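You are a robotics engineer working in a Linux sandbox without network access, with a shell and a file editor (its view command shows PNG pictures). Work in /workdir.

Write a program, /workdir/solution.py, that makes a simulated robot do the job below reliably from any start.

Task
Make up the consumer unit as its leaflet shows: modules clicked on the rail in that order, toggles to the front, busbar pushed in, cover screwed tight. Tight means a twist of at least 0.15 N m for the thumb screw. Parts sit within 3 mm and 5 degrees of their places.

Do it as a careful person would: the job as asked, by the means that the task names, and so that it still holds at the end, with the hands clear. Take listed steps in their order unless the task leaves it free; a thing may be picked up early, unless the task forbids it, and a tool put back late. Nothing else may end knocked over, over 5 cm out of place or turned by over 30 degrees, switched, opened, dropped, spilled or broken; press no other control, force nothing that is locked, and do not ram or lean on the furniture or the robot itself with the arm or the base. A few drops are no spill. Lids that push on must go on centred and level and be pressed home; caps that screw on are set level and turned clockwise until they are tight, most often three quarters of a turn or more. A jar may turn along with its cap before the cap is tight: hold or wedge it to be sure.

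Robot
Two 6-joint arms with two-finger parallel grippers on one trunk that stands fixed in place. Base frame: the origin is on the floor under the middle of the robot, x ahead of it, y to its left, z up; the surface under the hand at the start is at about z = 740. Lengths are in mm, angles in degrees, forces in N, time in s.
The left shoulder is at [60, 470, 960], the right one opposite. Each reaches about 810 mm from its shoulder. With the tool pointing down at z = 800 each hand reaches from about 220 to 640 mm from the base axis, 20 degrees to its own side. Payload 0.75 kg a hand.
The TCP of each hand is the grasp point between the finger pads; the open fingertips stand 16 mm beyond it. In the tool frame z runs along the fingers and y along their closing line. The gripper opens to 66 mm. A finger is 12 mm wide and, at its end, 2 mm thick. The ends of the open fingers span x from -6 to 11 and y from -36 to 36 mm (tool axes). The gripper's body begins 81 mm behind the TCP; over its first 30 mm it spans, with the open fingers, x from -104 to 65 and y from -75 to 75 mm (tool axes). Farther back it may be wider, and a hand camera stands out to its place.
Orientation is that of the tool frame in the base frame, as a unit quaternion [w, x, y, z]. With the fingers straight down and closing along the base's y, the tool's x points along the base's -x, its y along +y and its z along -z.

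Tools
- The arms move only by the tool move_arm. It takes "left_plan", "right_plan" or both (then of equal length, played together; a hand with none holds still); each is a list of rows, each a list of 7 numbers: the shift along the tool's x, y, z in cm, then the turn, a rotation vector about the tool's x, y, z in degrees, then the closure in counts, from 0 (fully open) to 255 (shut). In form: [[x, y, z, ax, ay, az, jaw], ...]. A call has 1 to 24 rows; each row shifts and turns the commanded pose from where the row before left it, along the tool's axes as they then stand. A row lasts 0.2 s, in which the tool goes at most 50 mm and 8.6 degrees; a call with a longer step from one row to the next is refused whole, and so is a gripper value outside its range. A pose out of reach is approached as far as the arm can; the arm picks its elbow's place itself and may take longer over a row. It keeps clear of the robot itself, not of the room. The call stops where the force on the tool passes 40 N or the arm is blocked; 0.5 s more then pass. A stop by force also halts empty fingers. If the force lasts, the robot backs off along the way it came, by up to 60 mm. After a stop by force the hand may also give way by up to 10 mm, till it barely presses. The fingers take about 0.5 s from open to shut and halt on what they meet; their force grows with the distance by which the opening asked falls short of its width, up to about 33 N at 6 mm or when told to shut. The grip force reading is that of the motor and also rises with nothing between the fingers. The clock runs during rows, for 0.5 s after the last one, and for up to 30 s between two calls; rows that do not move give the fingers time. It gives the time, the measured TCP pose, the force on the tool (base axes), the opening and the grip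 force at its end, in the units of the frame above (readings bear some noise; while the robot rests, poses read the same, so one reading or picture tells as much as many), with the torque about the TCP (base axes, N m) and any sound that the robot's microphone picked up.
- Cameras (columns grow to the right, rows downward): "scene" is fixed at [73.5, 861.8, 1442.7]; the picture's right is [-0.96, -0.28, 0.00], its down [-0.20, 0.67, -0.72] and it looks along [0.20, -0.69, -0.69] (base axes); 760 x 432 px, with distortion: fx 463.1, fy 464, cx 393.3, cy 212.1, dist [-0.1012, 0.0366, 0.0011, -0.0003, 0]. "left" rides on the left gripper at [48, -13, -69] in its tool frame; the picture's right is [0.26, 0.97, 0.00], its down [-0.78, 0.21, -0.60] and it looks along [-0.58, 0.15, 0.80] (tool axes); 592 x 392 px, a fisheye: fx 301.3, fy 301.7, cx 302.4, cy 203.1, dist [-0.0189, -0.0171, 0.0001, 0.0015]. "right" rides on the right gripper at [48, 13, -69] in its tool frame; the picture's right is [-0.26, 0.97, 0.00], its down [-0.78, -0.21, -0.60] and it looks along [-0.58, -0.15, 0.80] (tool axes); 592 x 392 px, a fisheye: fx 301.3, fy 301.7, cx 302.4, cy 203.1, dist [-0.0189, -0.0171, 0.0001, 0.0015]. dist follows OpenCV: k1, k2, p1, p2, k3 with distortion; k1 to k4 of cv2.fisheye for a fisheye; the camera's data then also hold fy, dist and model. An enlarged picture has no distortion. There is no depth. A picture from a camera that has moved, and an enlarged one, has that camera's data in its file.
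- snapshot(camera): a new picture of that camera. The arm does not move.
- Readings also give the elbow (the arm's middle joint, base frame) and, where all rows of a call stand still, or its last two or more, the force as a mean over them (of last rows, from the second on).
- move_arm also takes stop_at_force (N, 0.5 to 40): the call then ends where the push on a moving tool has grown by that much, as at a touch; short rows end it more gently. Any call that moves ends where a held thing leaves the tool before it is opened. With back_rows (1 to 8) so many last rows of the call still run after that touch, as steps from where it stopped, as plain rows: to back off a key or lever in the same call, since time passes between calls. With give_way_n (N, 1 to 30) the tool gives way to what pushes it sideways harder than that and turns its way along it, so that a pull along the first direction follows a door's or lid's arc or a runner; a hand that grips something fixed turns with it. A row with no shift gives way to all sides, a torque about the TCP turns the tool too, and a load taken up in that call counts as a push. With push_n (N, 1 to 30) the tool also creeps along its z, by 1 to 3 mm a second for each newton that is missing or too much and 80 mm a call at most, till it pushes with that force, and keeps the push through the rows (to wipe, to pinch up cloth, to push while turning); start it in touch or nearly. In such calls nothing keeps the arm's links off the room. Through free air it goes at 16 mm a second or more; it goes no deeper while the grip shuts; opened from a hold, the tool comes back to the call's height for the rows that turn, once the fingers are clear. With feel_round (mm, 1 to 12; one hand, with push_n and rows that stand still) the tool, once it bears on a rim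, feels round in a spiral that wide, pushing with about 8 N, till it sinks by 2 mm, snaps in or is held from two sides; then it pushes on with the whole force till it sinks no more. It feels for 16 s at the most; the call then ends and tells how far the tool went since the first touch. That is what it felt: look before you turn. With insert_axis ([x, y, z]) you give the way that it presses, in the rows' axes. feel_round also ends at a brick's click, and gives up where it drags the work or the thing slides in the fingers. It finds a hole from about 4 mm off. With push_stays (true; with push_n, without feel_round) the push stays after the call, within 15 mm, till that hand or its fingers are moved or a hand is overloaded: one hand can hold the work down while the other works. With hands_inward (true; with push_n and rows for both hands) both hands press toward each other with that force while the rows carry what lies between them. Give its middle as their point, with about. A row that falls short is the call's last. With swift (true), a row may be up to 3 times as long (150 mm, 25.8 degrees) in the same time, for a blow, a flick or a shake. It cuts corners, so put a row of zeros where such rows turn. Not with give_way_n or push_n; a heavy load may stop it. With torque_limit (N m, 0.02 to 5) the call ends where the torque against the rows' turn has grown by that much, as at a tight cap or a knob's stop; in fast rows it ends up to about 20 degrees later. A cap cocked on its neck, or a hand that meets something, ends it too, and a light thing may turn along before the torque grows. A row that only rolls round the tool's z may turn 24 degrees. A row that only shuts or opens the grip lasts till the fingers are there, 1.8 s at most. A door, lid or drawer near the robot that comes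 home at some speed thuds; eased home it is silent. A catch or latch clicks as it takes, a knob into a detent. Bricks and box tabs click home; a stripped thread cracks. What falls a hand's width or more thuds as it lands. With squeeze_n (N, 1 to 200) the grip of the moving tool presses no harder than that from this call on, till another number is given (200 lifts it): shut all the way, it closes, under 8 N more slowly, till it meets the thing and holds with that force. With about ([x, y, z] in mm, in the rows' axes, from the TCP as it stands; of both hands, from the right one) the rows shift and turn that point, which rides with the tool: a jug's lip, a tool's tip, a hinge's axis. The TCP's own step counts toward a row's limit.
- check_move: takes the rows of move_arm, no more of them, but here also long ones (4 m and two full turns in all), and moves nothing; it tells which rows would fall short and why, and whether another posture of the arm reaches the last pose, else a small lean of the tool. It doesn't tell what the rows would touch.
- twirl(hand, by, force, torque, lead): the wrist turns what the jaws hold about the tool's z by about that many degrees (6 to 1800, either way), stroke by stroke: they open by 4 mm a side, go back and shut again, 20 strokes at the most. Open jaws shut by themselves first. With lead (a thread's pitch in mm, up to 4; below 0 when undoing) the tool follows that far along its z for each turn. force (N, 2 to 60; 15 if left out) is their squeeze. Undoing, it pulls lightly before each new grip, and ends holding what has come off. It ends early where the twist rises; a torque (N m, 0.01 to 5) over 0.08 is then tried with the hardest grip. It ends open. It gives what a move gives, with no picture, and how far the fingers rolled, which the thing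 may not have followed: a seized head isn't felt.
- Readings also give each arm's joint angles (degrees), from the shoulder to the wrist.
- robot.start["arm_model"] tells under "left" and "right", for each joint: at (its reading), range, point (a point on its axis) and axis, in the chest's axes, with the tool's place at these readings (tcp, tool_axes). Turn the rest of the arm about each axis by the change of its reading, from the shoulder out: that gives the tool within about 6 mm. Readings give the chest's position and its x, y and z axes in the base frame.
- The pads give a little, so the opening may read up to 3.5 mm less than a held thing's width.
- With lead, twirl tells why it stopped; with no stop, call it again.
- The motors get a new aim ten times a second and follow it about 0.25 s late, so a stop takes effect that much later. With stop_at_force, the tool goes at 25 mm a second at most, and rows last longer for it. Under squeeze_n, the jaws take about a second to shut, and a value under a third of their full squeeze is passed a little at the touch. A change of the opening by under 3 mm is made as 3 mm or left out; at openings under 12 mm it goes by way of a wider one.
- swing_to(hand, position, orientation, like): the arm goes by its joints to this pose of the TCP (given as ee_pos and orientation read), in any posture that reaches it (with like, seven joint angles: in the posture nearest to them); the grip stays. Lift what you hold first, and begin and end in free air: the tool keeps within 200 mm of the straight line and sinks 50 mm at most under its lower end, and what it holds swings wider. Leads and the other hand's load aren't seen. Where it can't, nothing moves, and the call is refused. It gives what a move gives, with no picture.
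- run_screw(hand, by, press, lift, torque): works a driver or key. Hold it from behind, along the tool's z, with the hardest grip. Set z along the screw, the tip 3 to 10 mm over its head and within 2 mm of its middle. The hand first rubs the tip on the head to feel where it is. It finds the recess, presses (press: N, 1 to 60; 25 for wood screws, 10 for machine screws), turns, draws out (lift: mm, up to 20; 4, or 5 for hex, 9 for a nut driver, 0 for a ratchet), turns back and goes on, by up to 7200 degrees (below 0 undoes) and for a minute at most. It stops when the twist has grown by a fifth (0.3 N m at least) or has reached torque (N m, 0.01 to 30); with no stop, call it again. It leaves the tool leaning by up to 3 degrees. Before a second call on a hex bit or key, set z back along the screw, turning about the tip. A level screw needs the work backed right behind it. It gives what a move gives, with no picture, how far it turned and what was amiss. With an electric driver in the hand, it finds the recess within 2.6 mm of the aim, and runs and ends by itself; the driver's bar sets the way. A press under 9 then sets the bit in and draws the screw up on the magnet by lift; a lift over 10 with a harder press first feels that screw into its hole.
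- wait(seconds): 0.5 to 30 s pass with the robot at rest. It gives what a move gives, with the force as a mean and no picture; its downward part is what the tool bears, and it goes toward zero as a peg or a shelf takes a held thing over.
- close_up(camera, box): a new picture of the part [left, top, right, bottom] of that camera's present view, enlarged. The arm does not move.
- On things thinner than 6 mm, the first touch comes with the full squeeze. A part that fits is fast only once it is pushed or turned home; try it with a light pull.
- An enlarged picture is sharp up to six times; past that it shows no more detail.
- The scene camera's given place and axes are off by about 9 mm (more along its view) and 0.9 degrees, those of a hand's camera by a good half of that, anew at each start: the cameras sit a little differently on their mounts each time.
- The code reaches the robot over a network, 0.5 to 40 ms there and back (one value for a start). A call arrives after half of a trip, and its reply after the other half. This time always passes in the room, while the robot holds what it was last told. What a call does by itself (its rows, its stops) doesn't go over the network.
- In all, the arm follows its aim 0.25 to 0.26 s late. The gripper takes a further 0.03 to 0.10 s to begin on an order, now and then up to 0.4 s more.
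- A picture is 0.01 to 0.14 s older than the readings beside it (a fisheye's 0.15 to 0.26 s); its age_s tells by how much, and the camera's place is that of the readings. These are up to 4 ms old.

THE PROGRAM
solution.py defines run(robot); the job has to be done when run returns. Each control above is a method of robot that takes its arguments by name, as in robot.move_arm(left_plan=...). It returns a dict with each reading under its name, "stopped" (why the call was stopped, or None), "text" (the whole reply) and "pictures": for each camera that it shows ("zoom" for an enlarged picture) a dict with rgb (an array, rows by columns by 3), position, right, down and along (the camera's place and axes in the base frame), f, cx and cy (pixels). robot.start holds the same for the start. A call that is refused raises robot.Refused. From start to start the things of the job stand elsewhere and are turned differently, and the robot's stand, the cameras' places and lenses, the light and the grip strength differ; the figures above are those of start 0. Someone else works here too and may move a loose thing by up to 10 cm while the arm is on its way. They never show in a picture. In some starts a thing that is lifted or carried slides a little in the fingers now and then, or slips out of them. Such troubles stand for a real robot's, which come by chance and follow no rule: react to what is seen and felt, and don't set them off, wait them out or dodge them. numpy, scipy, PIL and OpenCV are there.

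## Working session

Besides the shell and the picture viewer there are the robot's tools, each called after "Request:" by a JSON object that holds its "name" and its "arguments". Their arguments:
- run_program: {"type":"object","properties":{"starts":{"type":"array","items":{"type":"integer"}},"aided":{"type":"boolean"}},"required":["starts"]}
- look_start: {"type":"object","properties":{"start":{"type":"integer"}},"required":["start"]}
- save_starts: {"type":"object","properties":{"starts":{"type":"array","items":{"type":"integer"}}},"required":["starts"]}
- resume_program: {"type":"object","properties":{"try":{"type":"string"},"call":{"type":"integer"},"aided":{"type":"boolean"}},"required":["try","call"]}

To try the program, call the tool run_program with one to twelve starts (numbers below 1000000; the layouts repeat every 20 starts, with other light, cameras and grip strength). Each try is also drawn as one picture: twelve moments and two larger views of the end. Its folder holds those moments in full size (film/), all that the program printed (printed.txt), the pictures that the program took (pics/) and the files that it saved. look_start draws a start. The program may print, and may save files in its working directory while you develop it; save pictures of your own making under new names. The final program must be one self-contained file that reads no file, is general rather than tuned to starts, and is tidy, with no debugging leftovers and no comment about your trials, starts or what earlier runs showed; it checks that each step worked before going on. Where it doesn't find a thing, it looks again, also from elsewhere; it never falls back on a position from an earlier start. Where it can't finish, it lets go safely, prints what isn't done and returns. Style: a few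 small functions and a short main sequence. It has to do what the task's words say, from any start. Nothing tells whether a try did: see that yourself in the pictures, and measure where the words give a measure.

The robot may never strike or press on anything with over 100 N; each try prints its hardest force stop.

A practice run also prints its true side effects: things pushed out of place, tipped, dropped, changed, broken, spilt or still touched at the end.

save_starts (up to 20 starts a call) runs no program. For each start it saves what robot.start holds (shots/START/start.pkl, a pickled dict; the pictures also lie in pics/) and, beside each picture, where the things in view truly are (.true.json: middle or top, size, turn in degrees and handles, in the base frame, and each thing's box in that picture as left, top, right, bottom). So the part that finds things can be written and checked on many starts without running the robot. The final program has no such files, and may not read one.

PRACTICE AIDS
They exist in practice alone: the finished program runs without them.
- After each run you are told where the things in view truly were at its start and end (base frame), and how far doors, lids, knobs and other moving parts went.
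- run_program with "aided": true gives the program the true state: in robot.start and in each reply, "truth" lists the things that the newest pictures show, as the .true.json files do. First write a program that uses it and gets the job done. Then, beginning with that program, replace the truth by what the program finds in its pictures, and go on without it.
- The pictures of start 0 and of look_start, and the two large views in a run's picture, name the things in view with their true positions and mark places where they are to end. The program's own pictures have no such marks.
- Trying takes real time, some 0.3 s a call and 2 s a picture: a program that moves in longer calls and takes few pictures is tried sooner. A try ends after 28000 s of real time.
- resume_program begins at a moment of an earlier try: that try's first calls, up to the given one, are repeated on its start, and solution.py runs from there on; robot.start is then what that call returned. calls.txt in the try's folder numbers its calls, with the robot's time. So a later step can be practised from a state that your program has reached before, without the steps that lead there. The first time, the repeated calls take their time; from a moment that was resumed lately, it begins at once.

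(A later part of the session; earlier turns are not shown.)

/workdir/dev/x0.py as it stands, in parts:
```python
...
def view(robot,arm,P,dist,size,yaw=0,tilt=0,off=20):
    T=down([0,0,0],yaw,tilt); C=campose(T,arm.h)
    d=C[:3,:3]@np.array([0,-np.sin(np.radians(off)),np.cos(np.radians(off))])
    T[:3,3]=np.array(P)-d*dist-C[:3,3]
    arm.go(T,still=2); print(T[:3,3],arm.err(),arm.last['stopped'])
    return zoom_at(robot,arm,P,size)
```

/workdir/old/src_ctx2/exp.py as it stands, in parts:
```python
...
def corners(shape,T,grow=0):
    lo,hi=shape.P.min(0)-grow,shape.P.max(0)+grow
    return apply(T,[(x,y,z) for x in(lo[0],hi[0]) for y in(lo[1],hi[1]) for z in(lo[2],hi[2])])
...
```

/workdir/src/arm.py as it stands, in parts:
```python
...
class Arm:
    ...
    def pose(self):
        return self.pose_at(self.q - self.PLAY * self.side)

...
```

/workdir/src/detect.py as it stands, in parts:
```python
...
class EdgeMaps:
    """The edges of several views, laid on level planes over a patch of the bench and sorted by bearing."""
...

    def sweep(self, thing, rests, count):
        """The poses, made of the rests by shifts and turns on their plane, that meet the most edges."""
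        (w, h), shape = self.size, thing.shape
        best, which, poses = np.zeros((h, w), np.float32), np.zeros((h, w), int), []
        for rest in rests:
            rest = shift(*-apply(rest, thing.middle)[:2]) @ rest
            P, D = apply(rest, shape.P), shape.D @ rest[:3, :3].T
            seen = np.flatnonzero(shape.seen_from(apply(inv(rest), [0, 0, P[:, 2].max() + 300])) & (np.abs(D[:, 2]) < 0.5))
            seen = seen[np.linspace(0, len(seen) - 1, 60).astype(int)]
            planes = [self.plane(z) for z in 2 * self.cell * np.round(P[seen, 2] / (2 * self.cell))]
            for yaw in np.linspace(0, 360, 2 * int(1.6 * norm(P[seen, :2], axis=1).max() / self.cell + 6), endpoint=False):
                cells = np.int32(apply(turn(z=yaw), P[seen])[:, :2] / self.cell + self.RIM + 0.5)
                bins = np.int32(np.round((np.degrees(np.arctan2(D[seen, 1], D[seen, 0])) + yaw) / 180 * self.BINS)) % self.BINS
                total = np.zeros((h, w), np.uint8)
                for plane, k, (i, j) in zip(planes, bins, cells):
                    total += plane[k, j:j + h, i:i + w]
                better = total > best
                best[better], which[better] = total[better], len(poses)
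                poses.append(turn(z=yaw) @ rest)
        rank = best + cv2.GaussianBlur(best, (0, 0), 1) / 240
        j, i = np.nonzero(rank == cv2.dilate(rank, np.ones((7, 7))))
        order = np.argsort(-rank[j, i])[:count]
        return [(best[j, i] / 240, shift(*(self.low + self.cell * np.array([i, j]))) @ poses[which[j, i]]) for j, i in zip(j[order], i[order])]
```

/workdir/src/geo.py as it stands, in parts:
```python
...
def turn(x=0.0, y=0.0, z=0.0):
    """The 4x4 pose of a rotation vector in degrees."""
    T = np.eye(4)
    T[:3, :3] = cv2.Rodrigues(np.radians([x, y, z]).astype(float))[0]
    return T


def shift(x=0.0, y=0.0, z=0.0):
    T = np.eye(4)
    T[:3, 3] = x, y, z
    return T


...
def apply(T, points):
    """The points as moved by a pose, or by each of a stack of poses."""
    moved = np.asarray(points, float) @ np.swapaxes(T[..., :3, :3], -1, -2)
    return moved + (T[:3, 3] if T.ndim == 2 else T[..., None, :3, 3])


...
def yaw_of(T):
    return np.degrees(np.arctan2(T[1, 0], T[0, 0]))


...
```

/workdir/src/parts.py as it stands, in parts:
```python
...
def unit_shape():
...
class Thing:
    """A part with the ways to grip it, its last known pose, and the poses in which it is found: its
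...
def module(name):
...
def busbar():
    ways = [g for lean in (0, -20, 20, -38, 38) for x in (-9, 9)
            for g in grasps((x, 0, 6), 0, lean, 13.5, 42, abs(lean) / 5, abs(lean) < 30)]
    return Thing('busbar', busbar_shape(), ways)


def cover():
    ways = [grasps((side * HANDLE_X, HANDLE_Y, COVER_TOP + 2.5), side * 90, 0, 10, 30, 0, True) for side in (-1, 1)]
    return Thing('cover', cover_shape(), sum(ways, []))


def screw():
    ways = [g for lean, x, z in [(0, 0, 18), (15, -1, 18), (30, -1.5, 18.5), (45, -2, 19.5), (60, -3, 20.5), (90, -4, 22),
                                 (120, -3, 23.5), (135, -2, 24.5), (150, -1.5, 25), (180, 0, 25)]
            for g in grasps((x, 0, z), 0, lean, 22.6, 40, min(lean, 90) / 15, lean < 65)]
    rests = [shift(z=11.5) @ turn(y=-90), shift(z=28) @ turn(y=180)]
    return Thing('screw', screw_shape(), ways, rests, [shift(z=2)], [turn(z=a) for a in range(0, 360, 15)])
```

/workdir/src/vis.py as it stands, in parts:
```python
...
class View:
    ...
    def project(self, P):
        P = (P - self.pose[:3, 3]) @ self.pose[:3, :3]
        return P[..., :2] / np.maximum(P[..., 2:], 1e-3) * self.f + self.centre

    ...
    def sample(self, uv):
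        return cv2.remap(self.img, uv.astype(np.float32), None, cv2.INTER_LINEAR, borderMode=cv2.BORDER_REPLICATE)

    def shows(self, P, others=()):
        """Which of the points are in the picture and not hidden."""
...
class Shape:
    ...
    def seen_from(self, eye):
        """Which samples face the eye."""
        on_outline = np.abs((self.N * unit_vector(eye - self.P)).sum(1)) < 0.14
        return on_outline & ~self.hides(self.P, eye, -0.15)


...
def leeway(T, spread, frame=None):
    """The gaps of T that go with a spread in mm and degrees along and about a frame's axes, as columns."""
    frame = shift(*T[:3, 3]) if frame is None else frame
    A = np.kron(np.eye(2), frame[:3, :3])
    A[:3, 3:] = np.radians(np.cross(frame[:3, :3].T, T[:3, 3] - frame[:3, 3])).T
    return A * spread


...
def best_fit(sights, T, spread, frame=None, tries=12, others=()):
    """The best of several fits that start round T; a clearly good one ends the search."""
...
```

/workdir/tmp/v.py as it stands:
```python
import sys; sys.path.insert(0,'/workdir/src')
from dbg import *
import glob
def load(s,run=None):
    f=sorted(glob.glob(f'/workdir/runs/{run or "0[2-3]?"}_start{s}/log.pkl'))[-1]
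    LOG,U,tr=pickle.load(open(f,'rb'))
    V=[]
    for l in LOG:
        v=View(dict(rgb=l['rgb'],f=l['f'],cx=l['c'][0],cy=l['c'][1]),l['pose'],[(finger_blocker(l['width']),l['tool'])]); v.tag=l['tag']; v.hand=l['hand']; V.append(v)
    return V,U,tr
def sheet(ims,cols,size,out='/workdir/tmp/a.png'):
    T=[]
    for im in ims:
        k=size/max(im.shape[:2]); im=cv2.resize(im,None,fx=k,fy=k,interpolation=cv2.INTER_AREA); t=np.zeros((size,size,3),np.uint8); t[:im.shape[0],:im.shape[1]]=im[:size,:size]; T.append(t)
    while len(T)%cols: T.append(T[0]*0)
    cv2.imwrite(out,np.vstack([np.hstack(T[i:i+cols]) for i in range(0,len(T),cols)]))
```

```bash
cd /workdir; python3 - <<'E'
s=open('src/detect.py').read()
old=s[s.index('    def sweep(self, thing, rests, count):'):]
new='''    def sweep(self, thing, level):
        """The poses of the thing on a level, best first by the edges that they meet."""
        (w, h), shape = self.size, thing.shape
        best, which, poses = np.zeros((h, w), np.float32), np.zeros((h, w), int), []
        for rest in *thing.rests, *thing.stands:
            rest = shift(*-apply(rest, thing.middle)[:2], level) @ rest
            P, D = apply(rest, shape.P), shape.D @ rest[:3, :3].T
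            seen = np.flatnonzero(shape.seen_from(apply(inv(rest), [0, 0, level + 350])) & (np.abs(D[:, 2]) < 0.5))
            seen = seen[np.linspace(0, len(seen) - 1, 60).astype(int)]
            planes = [self.plane(z) for z in 2 * self.cell * np.round(P[seen, 2] / (2 * self.cell))]
            for yaw in np.linspace(0, 360, 2 * int(1.6 * norm(P[seen, :2], axis=1).max() / self.cell + 6), endpoint=False):
                cells = np.int32(apply(turn(z=yaw), P[seen])[:, :2] / self.cell + self.RIM + 0.5)
                bins = np.int32(np.round((np.degrees(np.arctan2(D[seen, 1], D[seen, 0])) + yaw) / 180 * self.BINS)) % self.BINS
                total = np.zeros((h, w), np.uint8)
                for plane, k, (i, j) in zip(planes, bins, cells):
                    total += plane[k, j:j + h, i:i + w]
                better = total > best
                best[better], which[better] = total[better], len(poses)
                poses.append(turn(z=yaw) @ rest)
        rank = best + cv2.GaussianBlur(best, (0, 0), 1) / 240
        j, i = np.nonzero(rank == cv2.dilate(rank, np.ones((7, 7))))
        order = np.argsort(-rank[j, i])[:400]
        return [shift(*(self.low + self.cell * np.array([i, j]))) @ poses[which[j, i]] for j, i in zip(j[order], i[order])]


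def both_ways(thing, T):
    """A pose, and the same turned half round about the upright through the thing's middle."""
    about = shift(*apply(T, thing.middle))
    return T, about @ turn(z=180) @ inv(about) @ T


def spot(view, thing, near):
    """The best fit of a large thing within 250 mm of a point, in a view whose pose is only roughly known."""
    poses = EdgeMaps([view], near[:2] - 250, near[:2] + 250, 3.0).sweep(thing, near[2])[:3]
    return max((best_fit([(view, thing.shape)], T, (5, 5, 10, 3, 3, 2), tries=8) for pose in poses for T in both_ways(thing, pose)),
               key=lambda r: r[1])


def confirm(views, thing, T, others):
    """Fits the thing near T in the views that show it. Gives its pose, its score and its tint."""
    hull = apply(T, thing.corners)
    views = sorted(views, key=lambda view: -view.shows(hull).mean() + norm(view.pose[:2, 3] - T[:2, 3]) / 1000)[:3]
    sights = [(view, thing.shape) for view in views if view.shows(hull).mean() > 0.45]
    if not sights:
        return T, 0.0, np.zeros(3)
    frame = shift(*apply(T, thing.middle))
    T, _ = fit(sights, T, leeway(T, (3, 3, 2, 5, 5, 5), frame), (8, 5, 3), others)
    fits = [fit([sight], T, leeway(T, (2, 2, 1, 0.5, 0.5, 1), frame), (4, 3), others) for sight in sights]
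    tints = [np.median(view.sample(view.project(apply(G, thing.patch))[None])[0], 0)
             - view.sample(view.project(apply(G, thing.white))[None])[0].max(0) for (view, _), (G, _) in zip(sights, fits)]
    scores = [score for _, score in fits]
    return T, (max(scores) + sum(scores)) / (len(scores) + 1), tints[np.argmax(scores)]
'''
s=s.replace(old,new)
open('src/detect.py','w').write(s)
E
cat > tmp/d3.py <<'E'
from v import *
from detect import *
def kinds():
    out=[]
    for th,n in (cover(),1),(module('red'),2),(module('blue'),6),(module('blank'),1),(busbar(),1),(screw(),2):
        w=th.corners[:,0].max()
        th.patch=np.array([[x,-11.4,z] for x in(-w/3,0,w/3) for z in (68,70)]); th.white=np.array([[x,15.5,62] for x in(-w/3,0,w/3)])
        out.append((th,n))
    return out
def inside(th,T,known):
    P=apply(T,np.r_[th.middle+.6*(th.corners-th.middle),[th.middle]])
    return any(((Q>k.corners[0]-1)&(Q<k.corners[-1]+1)).all(1).any() for k,K in known for Q in [apply(inv(K),P)])
for s in map(int,sys.argv[1:]):
    V,U,tr=load(s); u=[t for t in tr if t['name']=='consumer unit'][0]; U0=shift(*u['centre'][:2],749)@turn(z=u['yaw']); C=U@inv(U0)
    views=[v for v in V if v.tag[0]=='s']
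    t=time.time(); M=EdgeMaps(views,(180,U[1,3]-540),(U[0,3]+280,U[1,3]+520),2.0); print('start',s,'outline %.1f'%(time.time()-t))
    cent=np.array([apply(C,t['centre']) for t in tr]); known=[(Thing('unit',unit_shape()),U)]
    for th,n in kinds():
        t=time.time(); R=[T for T in M.sweep(th,U[2,3]) if not inside(th,T,known)][:n+3]; t1=time.time()
        F=[max((confirm(views,th,G,[(k.shape,K) for k,K in known]) for G in both_ways(th,T)),key=lambda r:r[1]) for T in R]
        print(th.name,'%.1fs %.1fs'%(t1-t,time.time()-t1)); got=0
        for T,sc,tint in sorted(F,key=lambda r:-r[1]):
            d=norm(cent-apply(T,th.middle),axis=1); k=d.argmin(); ok=got<n and not inside(th,T,known)
            if ok: got+=1; known.append((th,T))
            if ok or d[k]>10 and got==n: print('  *' if ok else '   ','%.2f'%sc,apply(T,th.middle).round(),'up',T[2,:3].round(2),'yaw %.0f'%yaw_of(T),tint,'|',tr[k]['name'],'%.0f'%d[k]); got+=not ok
E
python3 tmp/d3.py 9 13
```

```text
start 9 outline 0.8
cover 0.8s 0.5s
  * 0.93 [421. 544. 777.] up [0.01 0.01 1.  ] yaw -93 [0.29 0.3  0.29] | unit cover 1
    0.67 [420. 521. 777.] up [0.   0.02 1.  ] yaw -93 [0.28 0.31 0.31] | unit cover 24
red 1.4s 0.5s
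  * 0.88 [510.  62. 782.] up [0.   0.01 1.  ] yaw -93 [-0.83 -0.85 -0.84] | black trip switch 3
  * 0.44 [637. 269. 764.] up [-1.   -0.04  0.07] yaw -44 [0.04 0.03 0.03] | comb busbar 113
    0.38 [639. 134. 765.] up [ 1.    0.01 -0.03] yaw -8 [0.   0.01 0.01] | thumb screw 105
blue 0.7s 1.4s
  * 0.86 [352. -85. 783.] up [ 0.01 -0.01  1.  ] yaw -92 [-1.07 -0.68 -0.2 ] | blue breaker 6
  * 0.77 [ 489. -136.  786.] up [-0.   -0.01  1.  ] yaw -92 [ 0.16 -0.03 -1.02] | yellow breaker 11
  * 0.75 [354. -35. 783.] up [ 0. -0.  1.] yaw -93 [-0.78 -0.27 -0.74] | green breaker 5
  * 0.68 [492.   7. 785.] up [ 0.01 -0.02  1.  ] yaw -92 [-1.28 -0.73 -1.24] | green breaker 5
  * 0.66 [490. -41. 783.] up [ 0.01 -0.    1.  ] yaw -93 [-1.1  -0.69 -0.21] | blue breaker 7
  * 0.57 [362.  85. 784.] up [-0.03 -0.    1.  ] yaw 93 [0.09 0.27 1.32] | yellow breaker 6
    0.51 [494.  17. 783.] up [ 0.05 -0.02  1.  ] yaw -109 [-1.22 -1.26 -1.28] | green breaker 14
blank 0.4s 0.5s
  * 0.68 [320. 616. 779.] up [0.1  0.04 0.99] yaw 177 [-0.01 -0.03 -0.02] | unit cover 124
    0.48 [482.  42. 780.] up [-0.01  0.05  1.  ] yaw 71 [0.14 0.11 0.11] | black trip switch 34
busbar 0.4s 0.6s
  * 0.82 [527. 291. 754.] up [-0.02  0.02  1.  ] yaw -84 [-0.09 -0.09 -0.07] | comb busbar 1
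    0.75 [526. 309. 754.] up [-0.02  0.01  1.  ] yaw -84 [-0.07 -0.08 -0.08] | comb busbar 18
screw 0.5s 0.7s
  * 0.78 [537. 124. 764.] up [ 0.13 -0.07  0.99] yaw 32 [-0.07  0.06  0.11] | thumb screw 3
  * 0.72 [539. 177. 764.] up [-0.15  0.05  0.99] yaw -143 [-0.11 -0.23 -0.26] | thumb screw 3
    0.66 [516.  92. 759.] up [ 1.   -0.    0.04] yaw 180 [-1.26 -1.28 -1.32] | thumb screw 38
start 13 outline 0.7
cover 0.5s 0.4s
  * 0.92 [356. 552. 776.] up [-0.   -0.01  1.  ] yaw 77 [-0.2  -0.16 -0.06] | unit cover 4
    0.75 [354. 541. 776.] up [-0.01 -0.01  1.  ] yaw 77 [-0.88 -0.76 -0.58] | unit cover 13
red 1.1s 0.5s
  * 0.86 [271.  32. 784.] up [-0.01  0.    1.  ] yaw -91 [-0.93 -0.94 -0.91] | black trip switch 3
  * 0.74 [ 305. -156.  764.] up [ 0.99 -0.02  0.13] yaw -91 [-0.22 -0.71 -0.76] | red main switch 4
    0.51 [583. 277. 766.] up [-1.   -0.01  0.02] yaw -51 [0.01 0.   0.  ] | consumer unit leaflet 116
blue 0.6s 1.2s
  * 0.87 [ 405. -125.  780.] up [-0.01  0.    1.  ] yaw -92 [-0.04 -0.22 -1.04] | yellow breaker 3
  * 0.86 [269. -77. 783.] up [-0. -0.  1.] yaw -91 [-0.89 -0.63 -0.22] | blue breaker 4
  * 0.82 [407.  20. 784.] up [-0.  0.  1.] yaw -91 [-0.67 -0.15 -0.7 ] | green breaker 2
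  * 0.82 [273.  91. 783.] up [0.02 0.04 1.  ] yaw -92 [ 0.11 -0.06 -1.08] | yellow breaker 2
  * 0.81 [270. -26. 783.] up [-0.04 -0.    1.  ] yaw -92 [-0.92 -0.34 -0.84] | green breaker 4
  * 0.79 [405. -30. 783.] up [-0.03 -0.    1.  ] yaw -91 [-0.92 -0.53 -0.07] | blue breaker 3
    0.54 [567. 278. 753.] up [ 1.    0.03 -0.06] yaw -167 [-0.47 -0.41 -0.47] | comb busbar 111
blank 0.3s 0.4s
  * 0.89 [404. -80. 778.] up [0.01 0.01 1.  ] yaw 89 [-0.   -0.   -0.01] | blank module 3
    0.65 [564. 197. 778.] up [0.09 0.01 1.  ] yaw -113 [-0.01 -0.02 -0.02] | thumb screw 114
busbar 0.3s 0.5s
  * 0.91 [458. 298. 755.] up [0.01 0.02 1.  ] yaw -91 [-0.05 -0.05 -0.03] | comb busbar 2
    0.65 [458. 262. 754.] up [-0.04  0.01  1.  ] yaw -91 [-0.06 -0.08 -0.13] | comb busbar 38
screw 0.5s 0.6s
  * 0.89 [452. 194. 762.] up [-0.  0.  1.] yaw -38 [ 0.01  0.   -0.04] | thumb screw 1
  * 0.88 [451. 140. 763.] up [0.07 0.01 1.  ] yaw -11 [-0.06 -0.06 -0.08] | thumb screw 2
    0.68 [583. 316. 758.] up [ 1.   -0.   -0.03] yaw 167 [-0.31 -0.25 -0.33] | comb busbar 126
```

```bash
cd /workdir; cut -c1-110 runs/027_start19/dev.log | head -28; echo; grep -E "^roll (210|2) " runs/025_start19/dev.log | cut -c1-150 | awk 'NR<=16'; sed -n 1,40p runs/019_start19/solution.py; grep -E "push|bar" runs/019_start19/dev.log | tail -22 | cut -c1-170
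```

```text
roll -210 -> -209.4 q6 101.2 lead 0.57 tz -0.101 33.9 0.1 None  [(-45.0, [220.0, 246.0, 815.0])]
dict_keys(['stopped', 'text', 't', 'left_ee_pos', 'left_orientation', 'left_wrist_force', 'left_ft_torque', 'l
roll 10 -> 9.9 q6 92.3 lead -0.49 tz -0.040 21.4 30.3 None  [(-54.0, [219.0, 246.0, 815.0])]
roll 10 -> 10.5 q6 81.8 lead -0.02 tz -0.020 21.4 29.7 None  [(-65.0, [219.0, 246.0, 815.0])]
roll 10 -> 9.5 q6 72.3 lead -0.54 tz -0.030 21.4 30.1 None  [(-74.0, [219.0, 246.0, 815.0])]
roll 10 -> 10.2 q6 62.1 lead -0.29 tz -0.010 21.3 29.8 None  [(-84.0, [219.0, 246.0, 815.0])]
roll 10 -> 10.3 q6 51.8 lead 0.02 tz -0.000 21.3 29.9 None  [(-95.0, [219.0, 246.0, 815.0])]
roll 10 -> 9.8 q6 42.0 lead -0.23 tz -0.040 21.3 30.4 None  [(-104.0, [219.0, 246.0, 815.0])]
roll 10 -> 9.8 q6 32.3 lead -0.47 tz -0.030 21.3 30.0 None  [(-114.0, [219.0, 246.0, 815.0])]
roll 10 -> 9.9 q6 22.3 lead -0.54 tz -0.050 21.3 30.2 None  [(-124.0, [219.0, 246.0, 814.0])]
roll 10 -> 9.8 q6 12.5 lead -0.73 tz -0.100 21.3 30.0 None  [(-134.0, [219.0, 246.0, 814.0])]
roll 10 -> 10.3 q6 2.2 lead -0.38 tz -0.011 21.3 29.9 None  [(-144.0, [219.0, 246.0, 814.0])]
roll 10 -> 9.8 q6 -7.6 lead -0.58 tz -0.161 21.3 30.0 None  [(-154.0, [219.0, 246.0, 814.0])]
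roll 10 -> 9.0 q6 -16.7 lead -1.54 tz -0.320 21.3 30.3 None  [(-163.0, [219.0, 246.0, 814.0])]
roll 10 -> 10.4 q6 -27.1 lead -1.17 tz -0.289 21.4 30.0 None  [(-164.0, [219.0, 246.0, 814.0])]
roll 10 -> 9.7 q6 -36.8 lead -1.43 tz -0.340 21.4 30.0 None  [(-165.0, [219.0, 246.0, 814.0])]
roll 10 -> 10.4 q6 -47.2 lead -1.04 tz -0.349 21.4 29.8 None  [(-166.0, [219.0, 246.0, 814.0])]
roll 10 -> 9.9 q6 -57.0 lead -1.19 tz -0.290 21.4 30.4 None  [(-167.0, [219.0, 246.0, 814.0])]
roll 10 -> 9.5 q6 -66.5 lead -1.69 tz -0.430 21.4 29.9 None  [(-167.0, [219.0, 246.0, 814.0])]
roll 10 -> 10.8 q6 -77.3 lead -0.91 tz -0.140 21.3 29.3 None  [(-168.0, [219.0, 246.0, 814.0])]
roll 10 -> 9.2 q6 -86.5 lead -1.67 tz -0.331 21.4 30.0 None  [(-168.0, [219.0, 246.0, 814.0])]
roll 10 -> 10.7 q6 -97.3 lead -0.95 tz -0.248 21.4 29.4 None  [(-169.0, [219.0, 246.0, 814.0])]
roll 10 -> 9.8 q6 -107.1 lead -1.15 tz -0.343 21.4 30.2 None  [(-169.0, [219.0, 246.0, 814.0])]
roll 10 -> 9.8 q6 -116.9 lead -1.37 tz -0.289 21.4 29.6 None  [(-170.0, [219.0, 246.0, 814.0])]
roll -120 -> -118.8 q6 0.9 lead 0.85 tz -0.009 34.6 0.1 None  [(-170.0, [219.0, 246.0, 814.0])]
{'stopped': None, 't': 769.7, 'left_ee_pos': [215.2, 241.7, 833.4], 'left_orientation': [0.018, 0.944, 0.33, -

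roll 210 -> 209.2 q6 -108 tz -0.091 [2.7, -3.3, -1.0] 21.8 14.2 None  636.0
roll 210 -> 209.8 q6 -108 tz -0.119 [-0.7, -1.2, 1.0] 21.8 14.1 None  646.8
roll 210 -> 209.0 q6 -108 tz -0.082 [0.4, -2.1, 0.4] 21.9 13.9 None  656.3
roll 210 -> 209.3 q6 -108 tz 0.009 [1.1, -2.5, -2.0] 21.8 14.1 None  665.9
roll 210 -> 208.6 q6 -106 tz -0.049 [2.8, -2.6, -2.3] 21.8 13.7 None  674.1
roll 210 -> 209.1 q6 -107 tz -0.080 [0.1, 3.2, -3.3] 21.8 12.7 None  685.8
roll 210 -> 208.9 q6 -105 tz -0.109 [-1.1, 2.7, -0.4] 21.9 13.2 None  695.2
roll 210 -> 208.9 q6 -105 tz -0.087 [0.2, 2.0, -0.1] 21.8 13.2 None  704.0
roll 210 -> 208.9 q6 -107 tz -0.165 [-6.9, -2.2, 0.3] 21.8 13.7 None  713.6
roll 210 -> 209.5 q6 -108 tz 0.040 [1.6, 0.8, -3.6] 21.9 12.9 None  723.0
roll 210 -> 171.6 q6 -70 tz 0.304 [1.1, -2.3, 0.6] 21.9 14.1 stopped in row 8 (left hand): the torque grew by the amount asked; the commanded pose is 
roll 2 -> 0.7 q6 -69 tz -0.184 [-1.7, 3.0, 1.0] 21.4 28.8 None  735.7
roll 2 -> 1.0 q6 -70 tz -0.174 [1.6, -3.2, 1.7] 21.4 28.7 None  736.8
roll 2 -> 1.8 q6 -72 tz -0.222 [-0.4, -1.8, 1.8] 21.4 28.6 None  737.9
roll 2 -> 1.4 q6 -73 tz -0.292 [-5.1, 6.1, -0.5] 21.4 28.6 None  739.0
roll 2 -> 1.3 q6 -75 tz -0.177 [-2.5, 1.5, 1.0] 21.4 28.9 None  740.2
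import sys; sys.path.insert(0,'/workdir/src')
from exp import *
def run(robot):
    robot=Proxy(robot); b=refresh(restore(robot,'/workdir/runs/018_start19/ck_m8.pkl'))
    for i,(n,x) in list(enumerate(zip(ORDER,XS)))[9:]:
        click_on(b,nearest(b,n),x); checkpoint(robot,f'm{i}',b)
    bar=nearest(b,'busbar'); lay_busbar(b,bar); checkpoint(robot,'laid',b)
    L=b.left; U=b.unit
    def tip(y,z): return U.pose@shift(18,y,z)@down((0,0,0),-90,-15)@shift(-7.35,0,-16.4)
    L.grip(44,False); L.travel(tip(-66,70),b.level+95)
    def see():
        v=L.picture(WIDE); b.refind(v,U,(3,3,1.5,.3,.3,1),.5); b.refind(v,bar,(3,6,1,1,1,2),.3); log('BAR',pv(inv(U.pose)@bar.pose),'tip',apply(inv(U.pose)@L.pose,[7.35,0,16.4]))
    see(); L.go(tip(-66,36),step=8); see()
    for y in (-58,-52,-47,-43,-40):
        L.go(tip(y,36),step=3); see(); log(y,L.reading('wrist_force'),L.sounds)
    checkpoint(robot,'touch',b)
    L.sounds=''
    for f in range(4,29,4):
        L.press(f*U.pose[:3,1]); log(f,L.reading('wrist_force'),L.sounds); u=U.pose; see()
        if L.sounds or norm(gap(u,U.pose)[:2])>4: break
    L.press(); L.go(tip(-50,38),tip(-55,90),step=10); see(); checkpoint(robot,'pushed',b)
  refind busbar 0.86 [-4.97  0.77 -0.55 -0.21 -0.53 -0.05] 109
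  held busbar 0.91 [-0.34 -0.16 -2.2   1.09 -1.27 -0.31] w 13.0 110
  held busbar 0.92 [ 0.31  0.01 -0.01 -0.1   1.94 -0.02] w 13.0 111
  held busbar 0.93 [ 0.02 -0.05  0.09  0.02  0.21  0.01] w 13.0 113
  held busbar 0.88 [-0.07 -0.06 -0.1   0.28 -0.52 -0.05] w 13.0 115
  held busbar 0.90 [-0.11 -0.11  0.29  0.5  -0.35  0.03] w 13.0 117
  refind busbar 0.77 [-0.29 -0.58 -0.28  0.46  0.24  0.2 ] 120
  refind busbar 0.78 [ 0.16  0.1  -0.3   0.53  0.55  0.08] 122
  refind busbar 0.75 [-0.84  0.96 -0.93 -0.16 -1.81 -0.08] 124
  refind busbar 0.77 [ 5.85 -0.36  0.13  0.02 -0.8  -0.81] 126
  refind busbar 0.82 [ 5.53  0.74 -0.37 -0.5  -0.13  0.49] 128
  refind busbar 0.89 [ 4.5   0.29  0.59 -1.24  0.22  0.13] 130
  refind busbar 0.93 [ 2.    0.9  -0.28  0.07  0.23 -0.33] 132
  refind busbar 0.92 [ 0.59 -1.78  0.88 -0.25  0.19  0.03] 134
  refind busbar 0.93 [0.25 0.24 0.05 0.04 0.21 0.03] 136
  refind busbar 0.92 [ 0.43  0.22 -0.47  0.02 -0.1  -0.05] 138
  refind busbar 0.94 [ 0.26 -0.61  0.02 -0.04  0.16 -0.02] 140
  refind busbar 0.94 [0.21 1.41 0.05 0.04 0.05 0.03] 142
  refind busbar 0.94 [ 0.54 -0.46  0.04 -0.03  0.12 -0.02] 144
  refind busbar 0.95 [ 0.19 -0.01 -0.12  0.05  0.08  0.01] 146
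  refind busbar 0.92 [-0.56  0.43 -0.53 -1.15 -0.15 -0.07] 148
CHECKPOINT pushed call 332
```

```bash
cd /workdir; grep -E "^BAR|^-?[0-9]+ \[" runs/019_start19/dev.log | cut -c1-130 | head -22; grep -E "^off|cover rel|^F" runs/021_start19/dev.log | cut -c1-110; grep -E "^off" runs/025_start19/dev.log | cut -c1-110|head -7
```

```text
BAR [ 17.86 -50.83  30.73  -0.13   0.48   0.3 ] tip [ 17.01 -63.27  71.98]
BAR [ 17.77 -50.92  30.22  -0.76   0.83   0.35] tip [ 17.28 -65.2   46.7 ]
BAR [ 17.9  -50.44  29.09   1.15   0.48   0.33] tip [ 18.84 -58.78  35.57]
-58 [-4.4, 4.0, 5.4] snap
BAR [ 17.72 -44.68  29.27   1.87   0.67  -0.62] tip [ 19.79 -52.92  35.91]
-52 [-5.5, 5.8, 0.8] snap
BAR [ 17.56 -39.49  29.28   1.74   0.15  -0.04] tip [ 16.7  -47.68  35.5 ]
-47 [-6.9, 4.7, 3.8] snap
BAR [ 17.45 -34.9   29.5    1.61  -1.08   0.05] tip [ 18.02 -43.06  36.28]
-43 [-7.3, 4.4, 2.9] snap
BAR [ 17.22 -33.21  29.73   1.55  -1.08  -0.25] tip [ 19.77 -41.17  34.92]
-40 [-9.6, 0.7, 4.6] snap
4 [-8.6, -1.6, -0.5] 
BAR [ 17.37 -33.32  29.51   1.21  -1.23  -0.21] tip [ 18.05 -40.96  34.23]
8 [-9.5, -3.9, -7.2] 
BAR [ 17.29 -33.4   29.6    0.94  -1.16  -0.22] tip [ 17.56 -41.03  34.25]
12 [-9.5, -5.2, -9.2] 
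BAR [ 17.13 -33.3   29.7    1.07  -1.23  -0.23] tip [ 16.43 -41.    34.25]
16 [-13.1, -4.0, -6.9] 
BAR [ 17.37 -33.38  29.51   0.95  -1.19  -0.28] tip [ 15.59 -40.93  34.44]
20 [-13.9, -8.8, -2.6] 
BAR [ 16.98 -33.32  29.81   0.85  -1.28  -0.28] tip [ 13.64 -40.86  34.26]
F [2.0, 0.7, -12.4] [0.61, -0.32, -0.01] held [296.7  619.65 845.73   1.37  -0.33 -89.4 ]
off [-286.88   14.76   75.34   -0.43    1.48   -0.05] [2.0, 0.7, -12.4]
off [-4.21 -4.5  83.04 -0.48  1.1   0.16] [9.4, 0.4, -6.1]
off [-0.5  -0.29 51.34 -0.   -0.22 -0.23] [0.8, -0.4, 3.5]
off [ 0.61  0.02 29.05  0.13  0.23 -0.12] [0.6, 1.2, 4.5]
off [ 0.05 -2.26 20.95 -0.41  0.13  0.34] [1.3, -0.4, 3.2]
off [-0.07  1.29 19.77 -0.23  0.4   0.03] [-9.4, 2.0, -1.2]
off [-0.95  0.35 15.44  0.49  0.35  0.02] [0.2, -2.1, 3.4]
off [-1.46 -1.7  11.66 -0.62  0.1  -0.03] [-9.6, 0.1, 0.4]
off [ 0.13 -0.74  7.94  0.25 -0.08 -0.15] [-0.1, -0.4, 4.2]
off [ 0.34  0.42  3.59 -0.2  -0.01  0.24] [-9.9, 1.0, 0.6]
off [-0.1  -0.23  1.72 -0.92  0.12 -0.09] [1.1, -1.2, 10.9]
off [ 0.32 -0.21  1.16 -0.89  0.16 -0.05] [3.0, -2.3, 11.7]
cover rel [ 0.72 -1.29 23.37 -0.63  0.32 -0.01]
off [-1.44 -1.76 43.49  0.55  0.28 -0.01] [5.9, -7.9, -2.0] 
off [ 1.17  0.05 14.38  0.56 -0.32 -0.28] [-0.3, -1.0, 5.5] 
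off [-0.53 -0.22  4.94 -0.46 -0.48  0.12] [-2.4, 2.2, 2.2] 
off [ 0.21  0.97  1.35 -0.41 -0.32  0.21] [0.6, 1.0, 6.1] 
off [-1.98 -0.35 -1.28  0.54 -0.98 -0.31] [-2.1, 8.3, 9.2] 
off [-1.75 -0.53 -1.07  0.53 -1.31 -0.11] [3.0, -0.2, 1.0] 
off [ 3.47  2.2  39.38  0.02 -0.57 -0.37] [9.3, -4.8, -2.4] 
```

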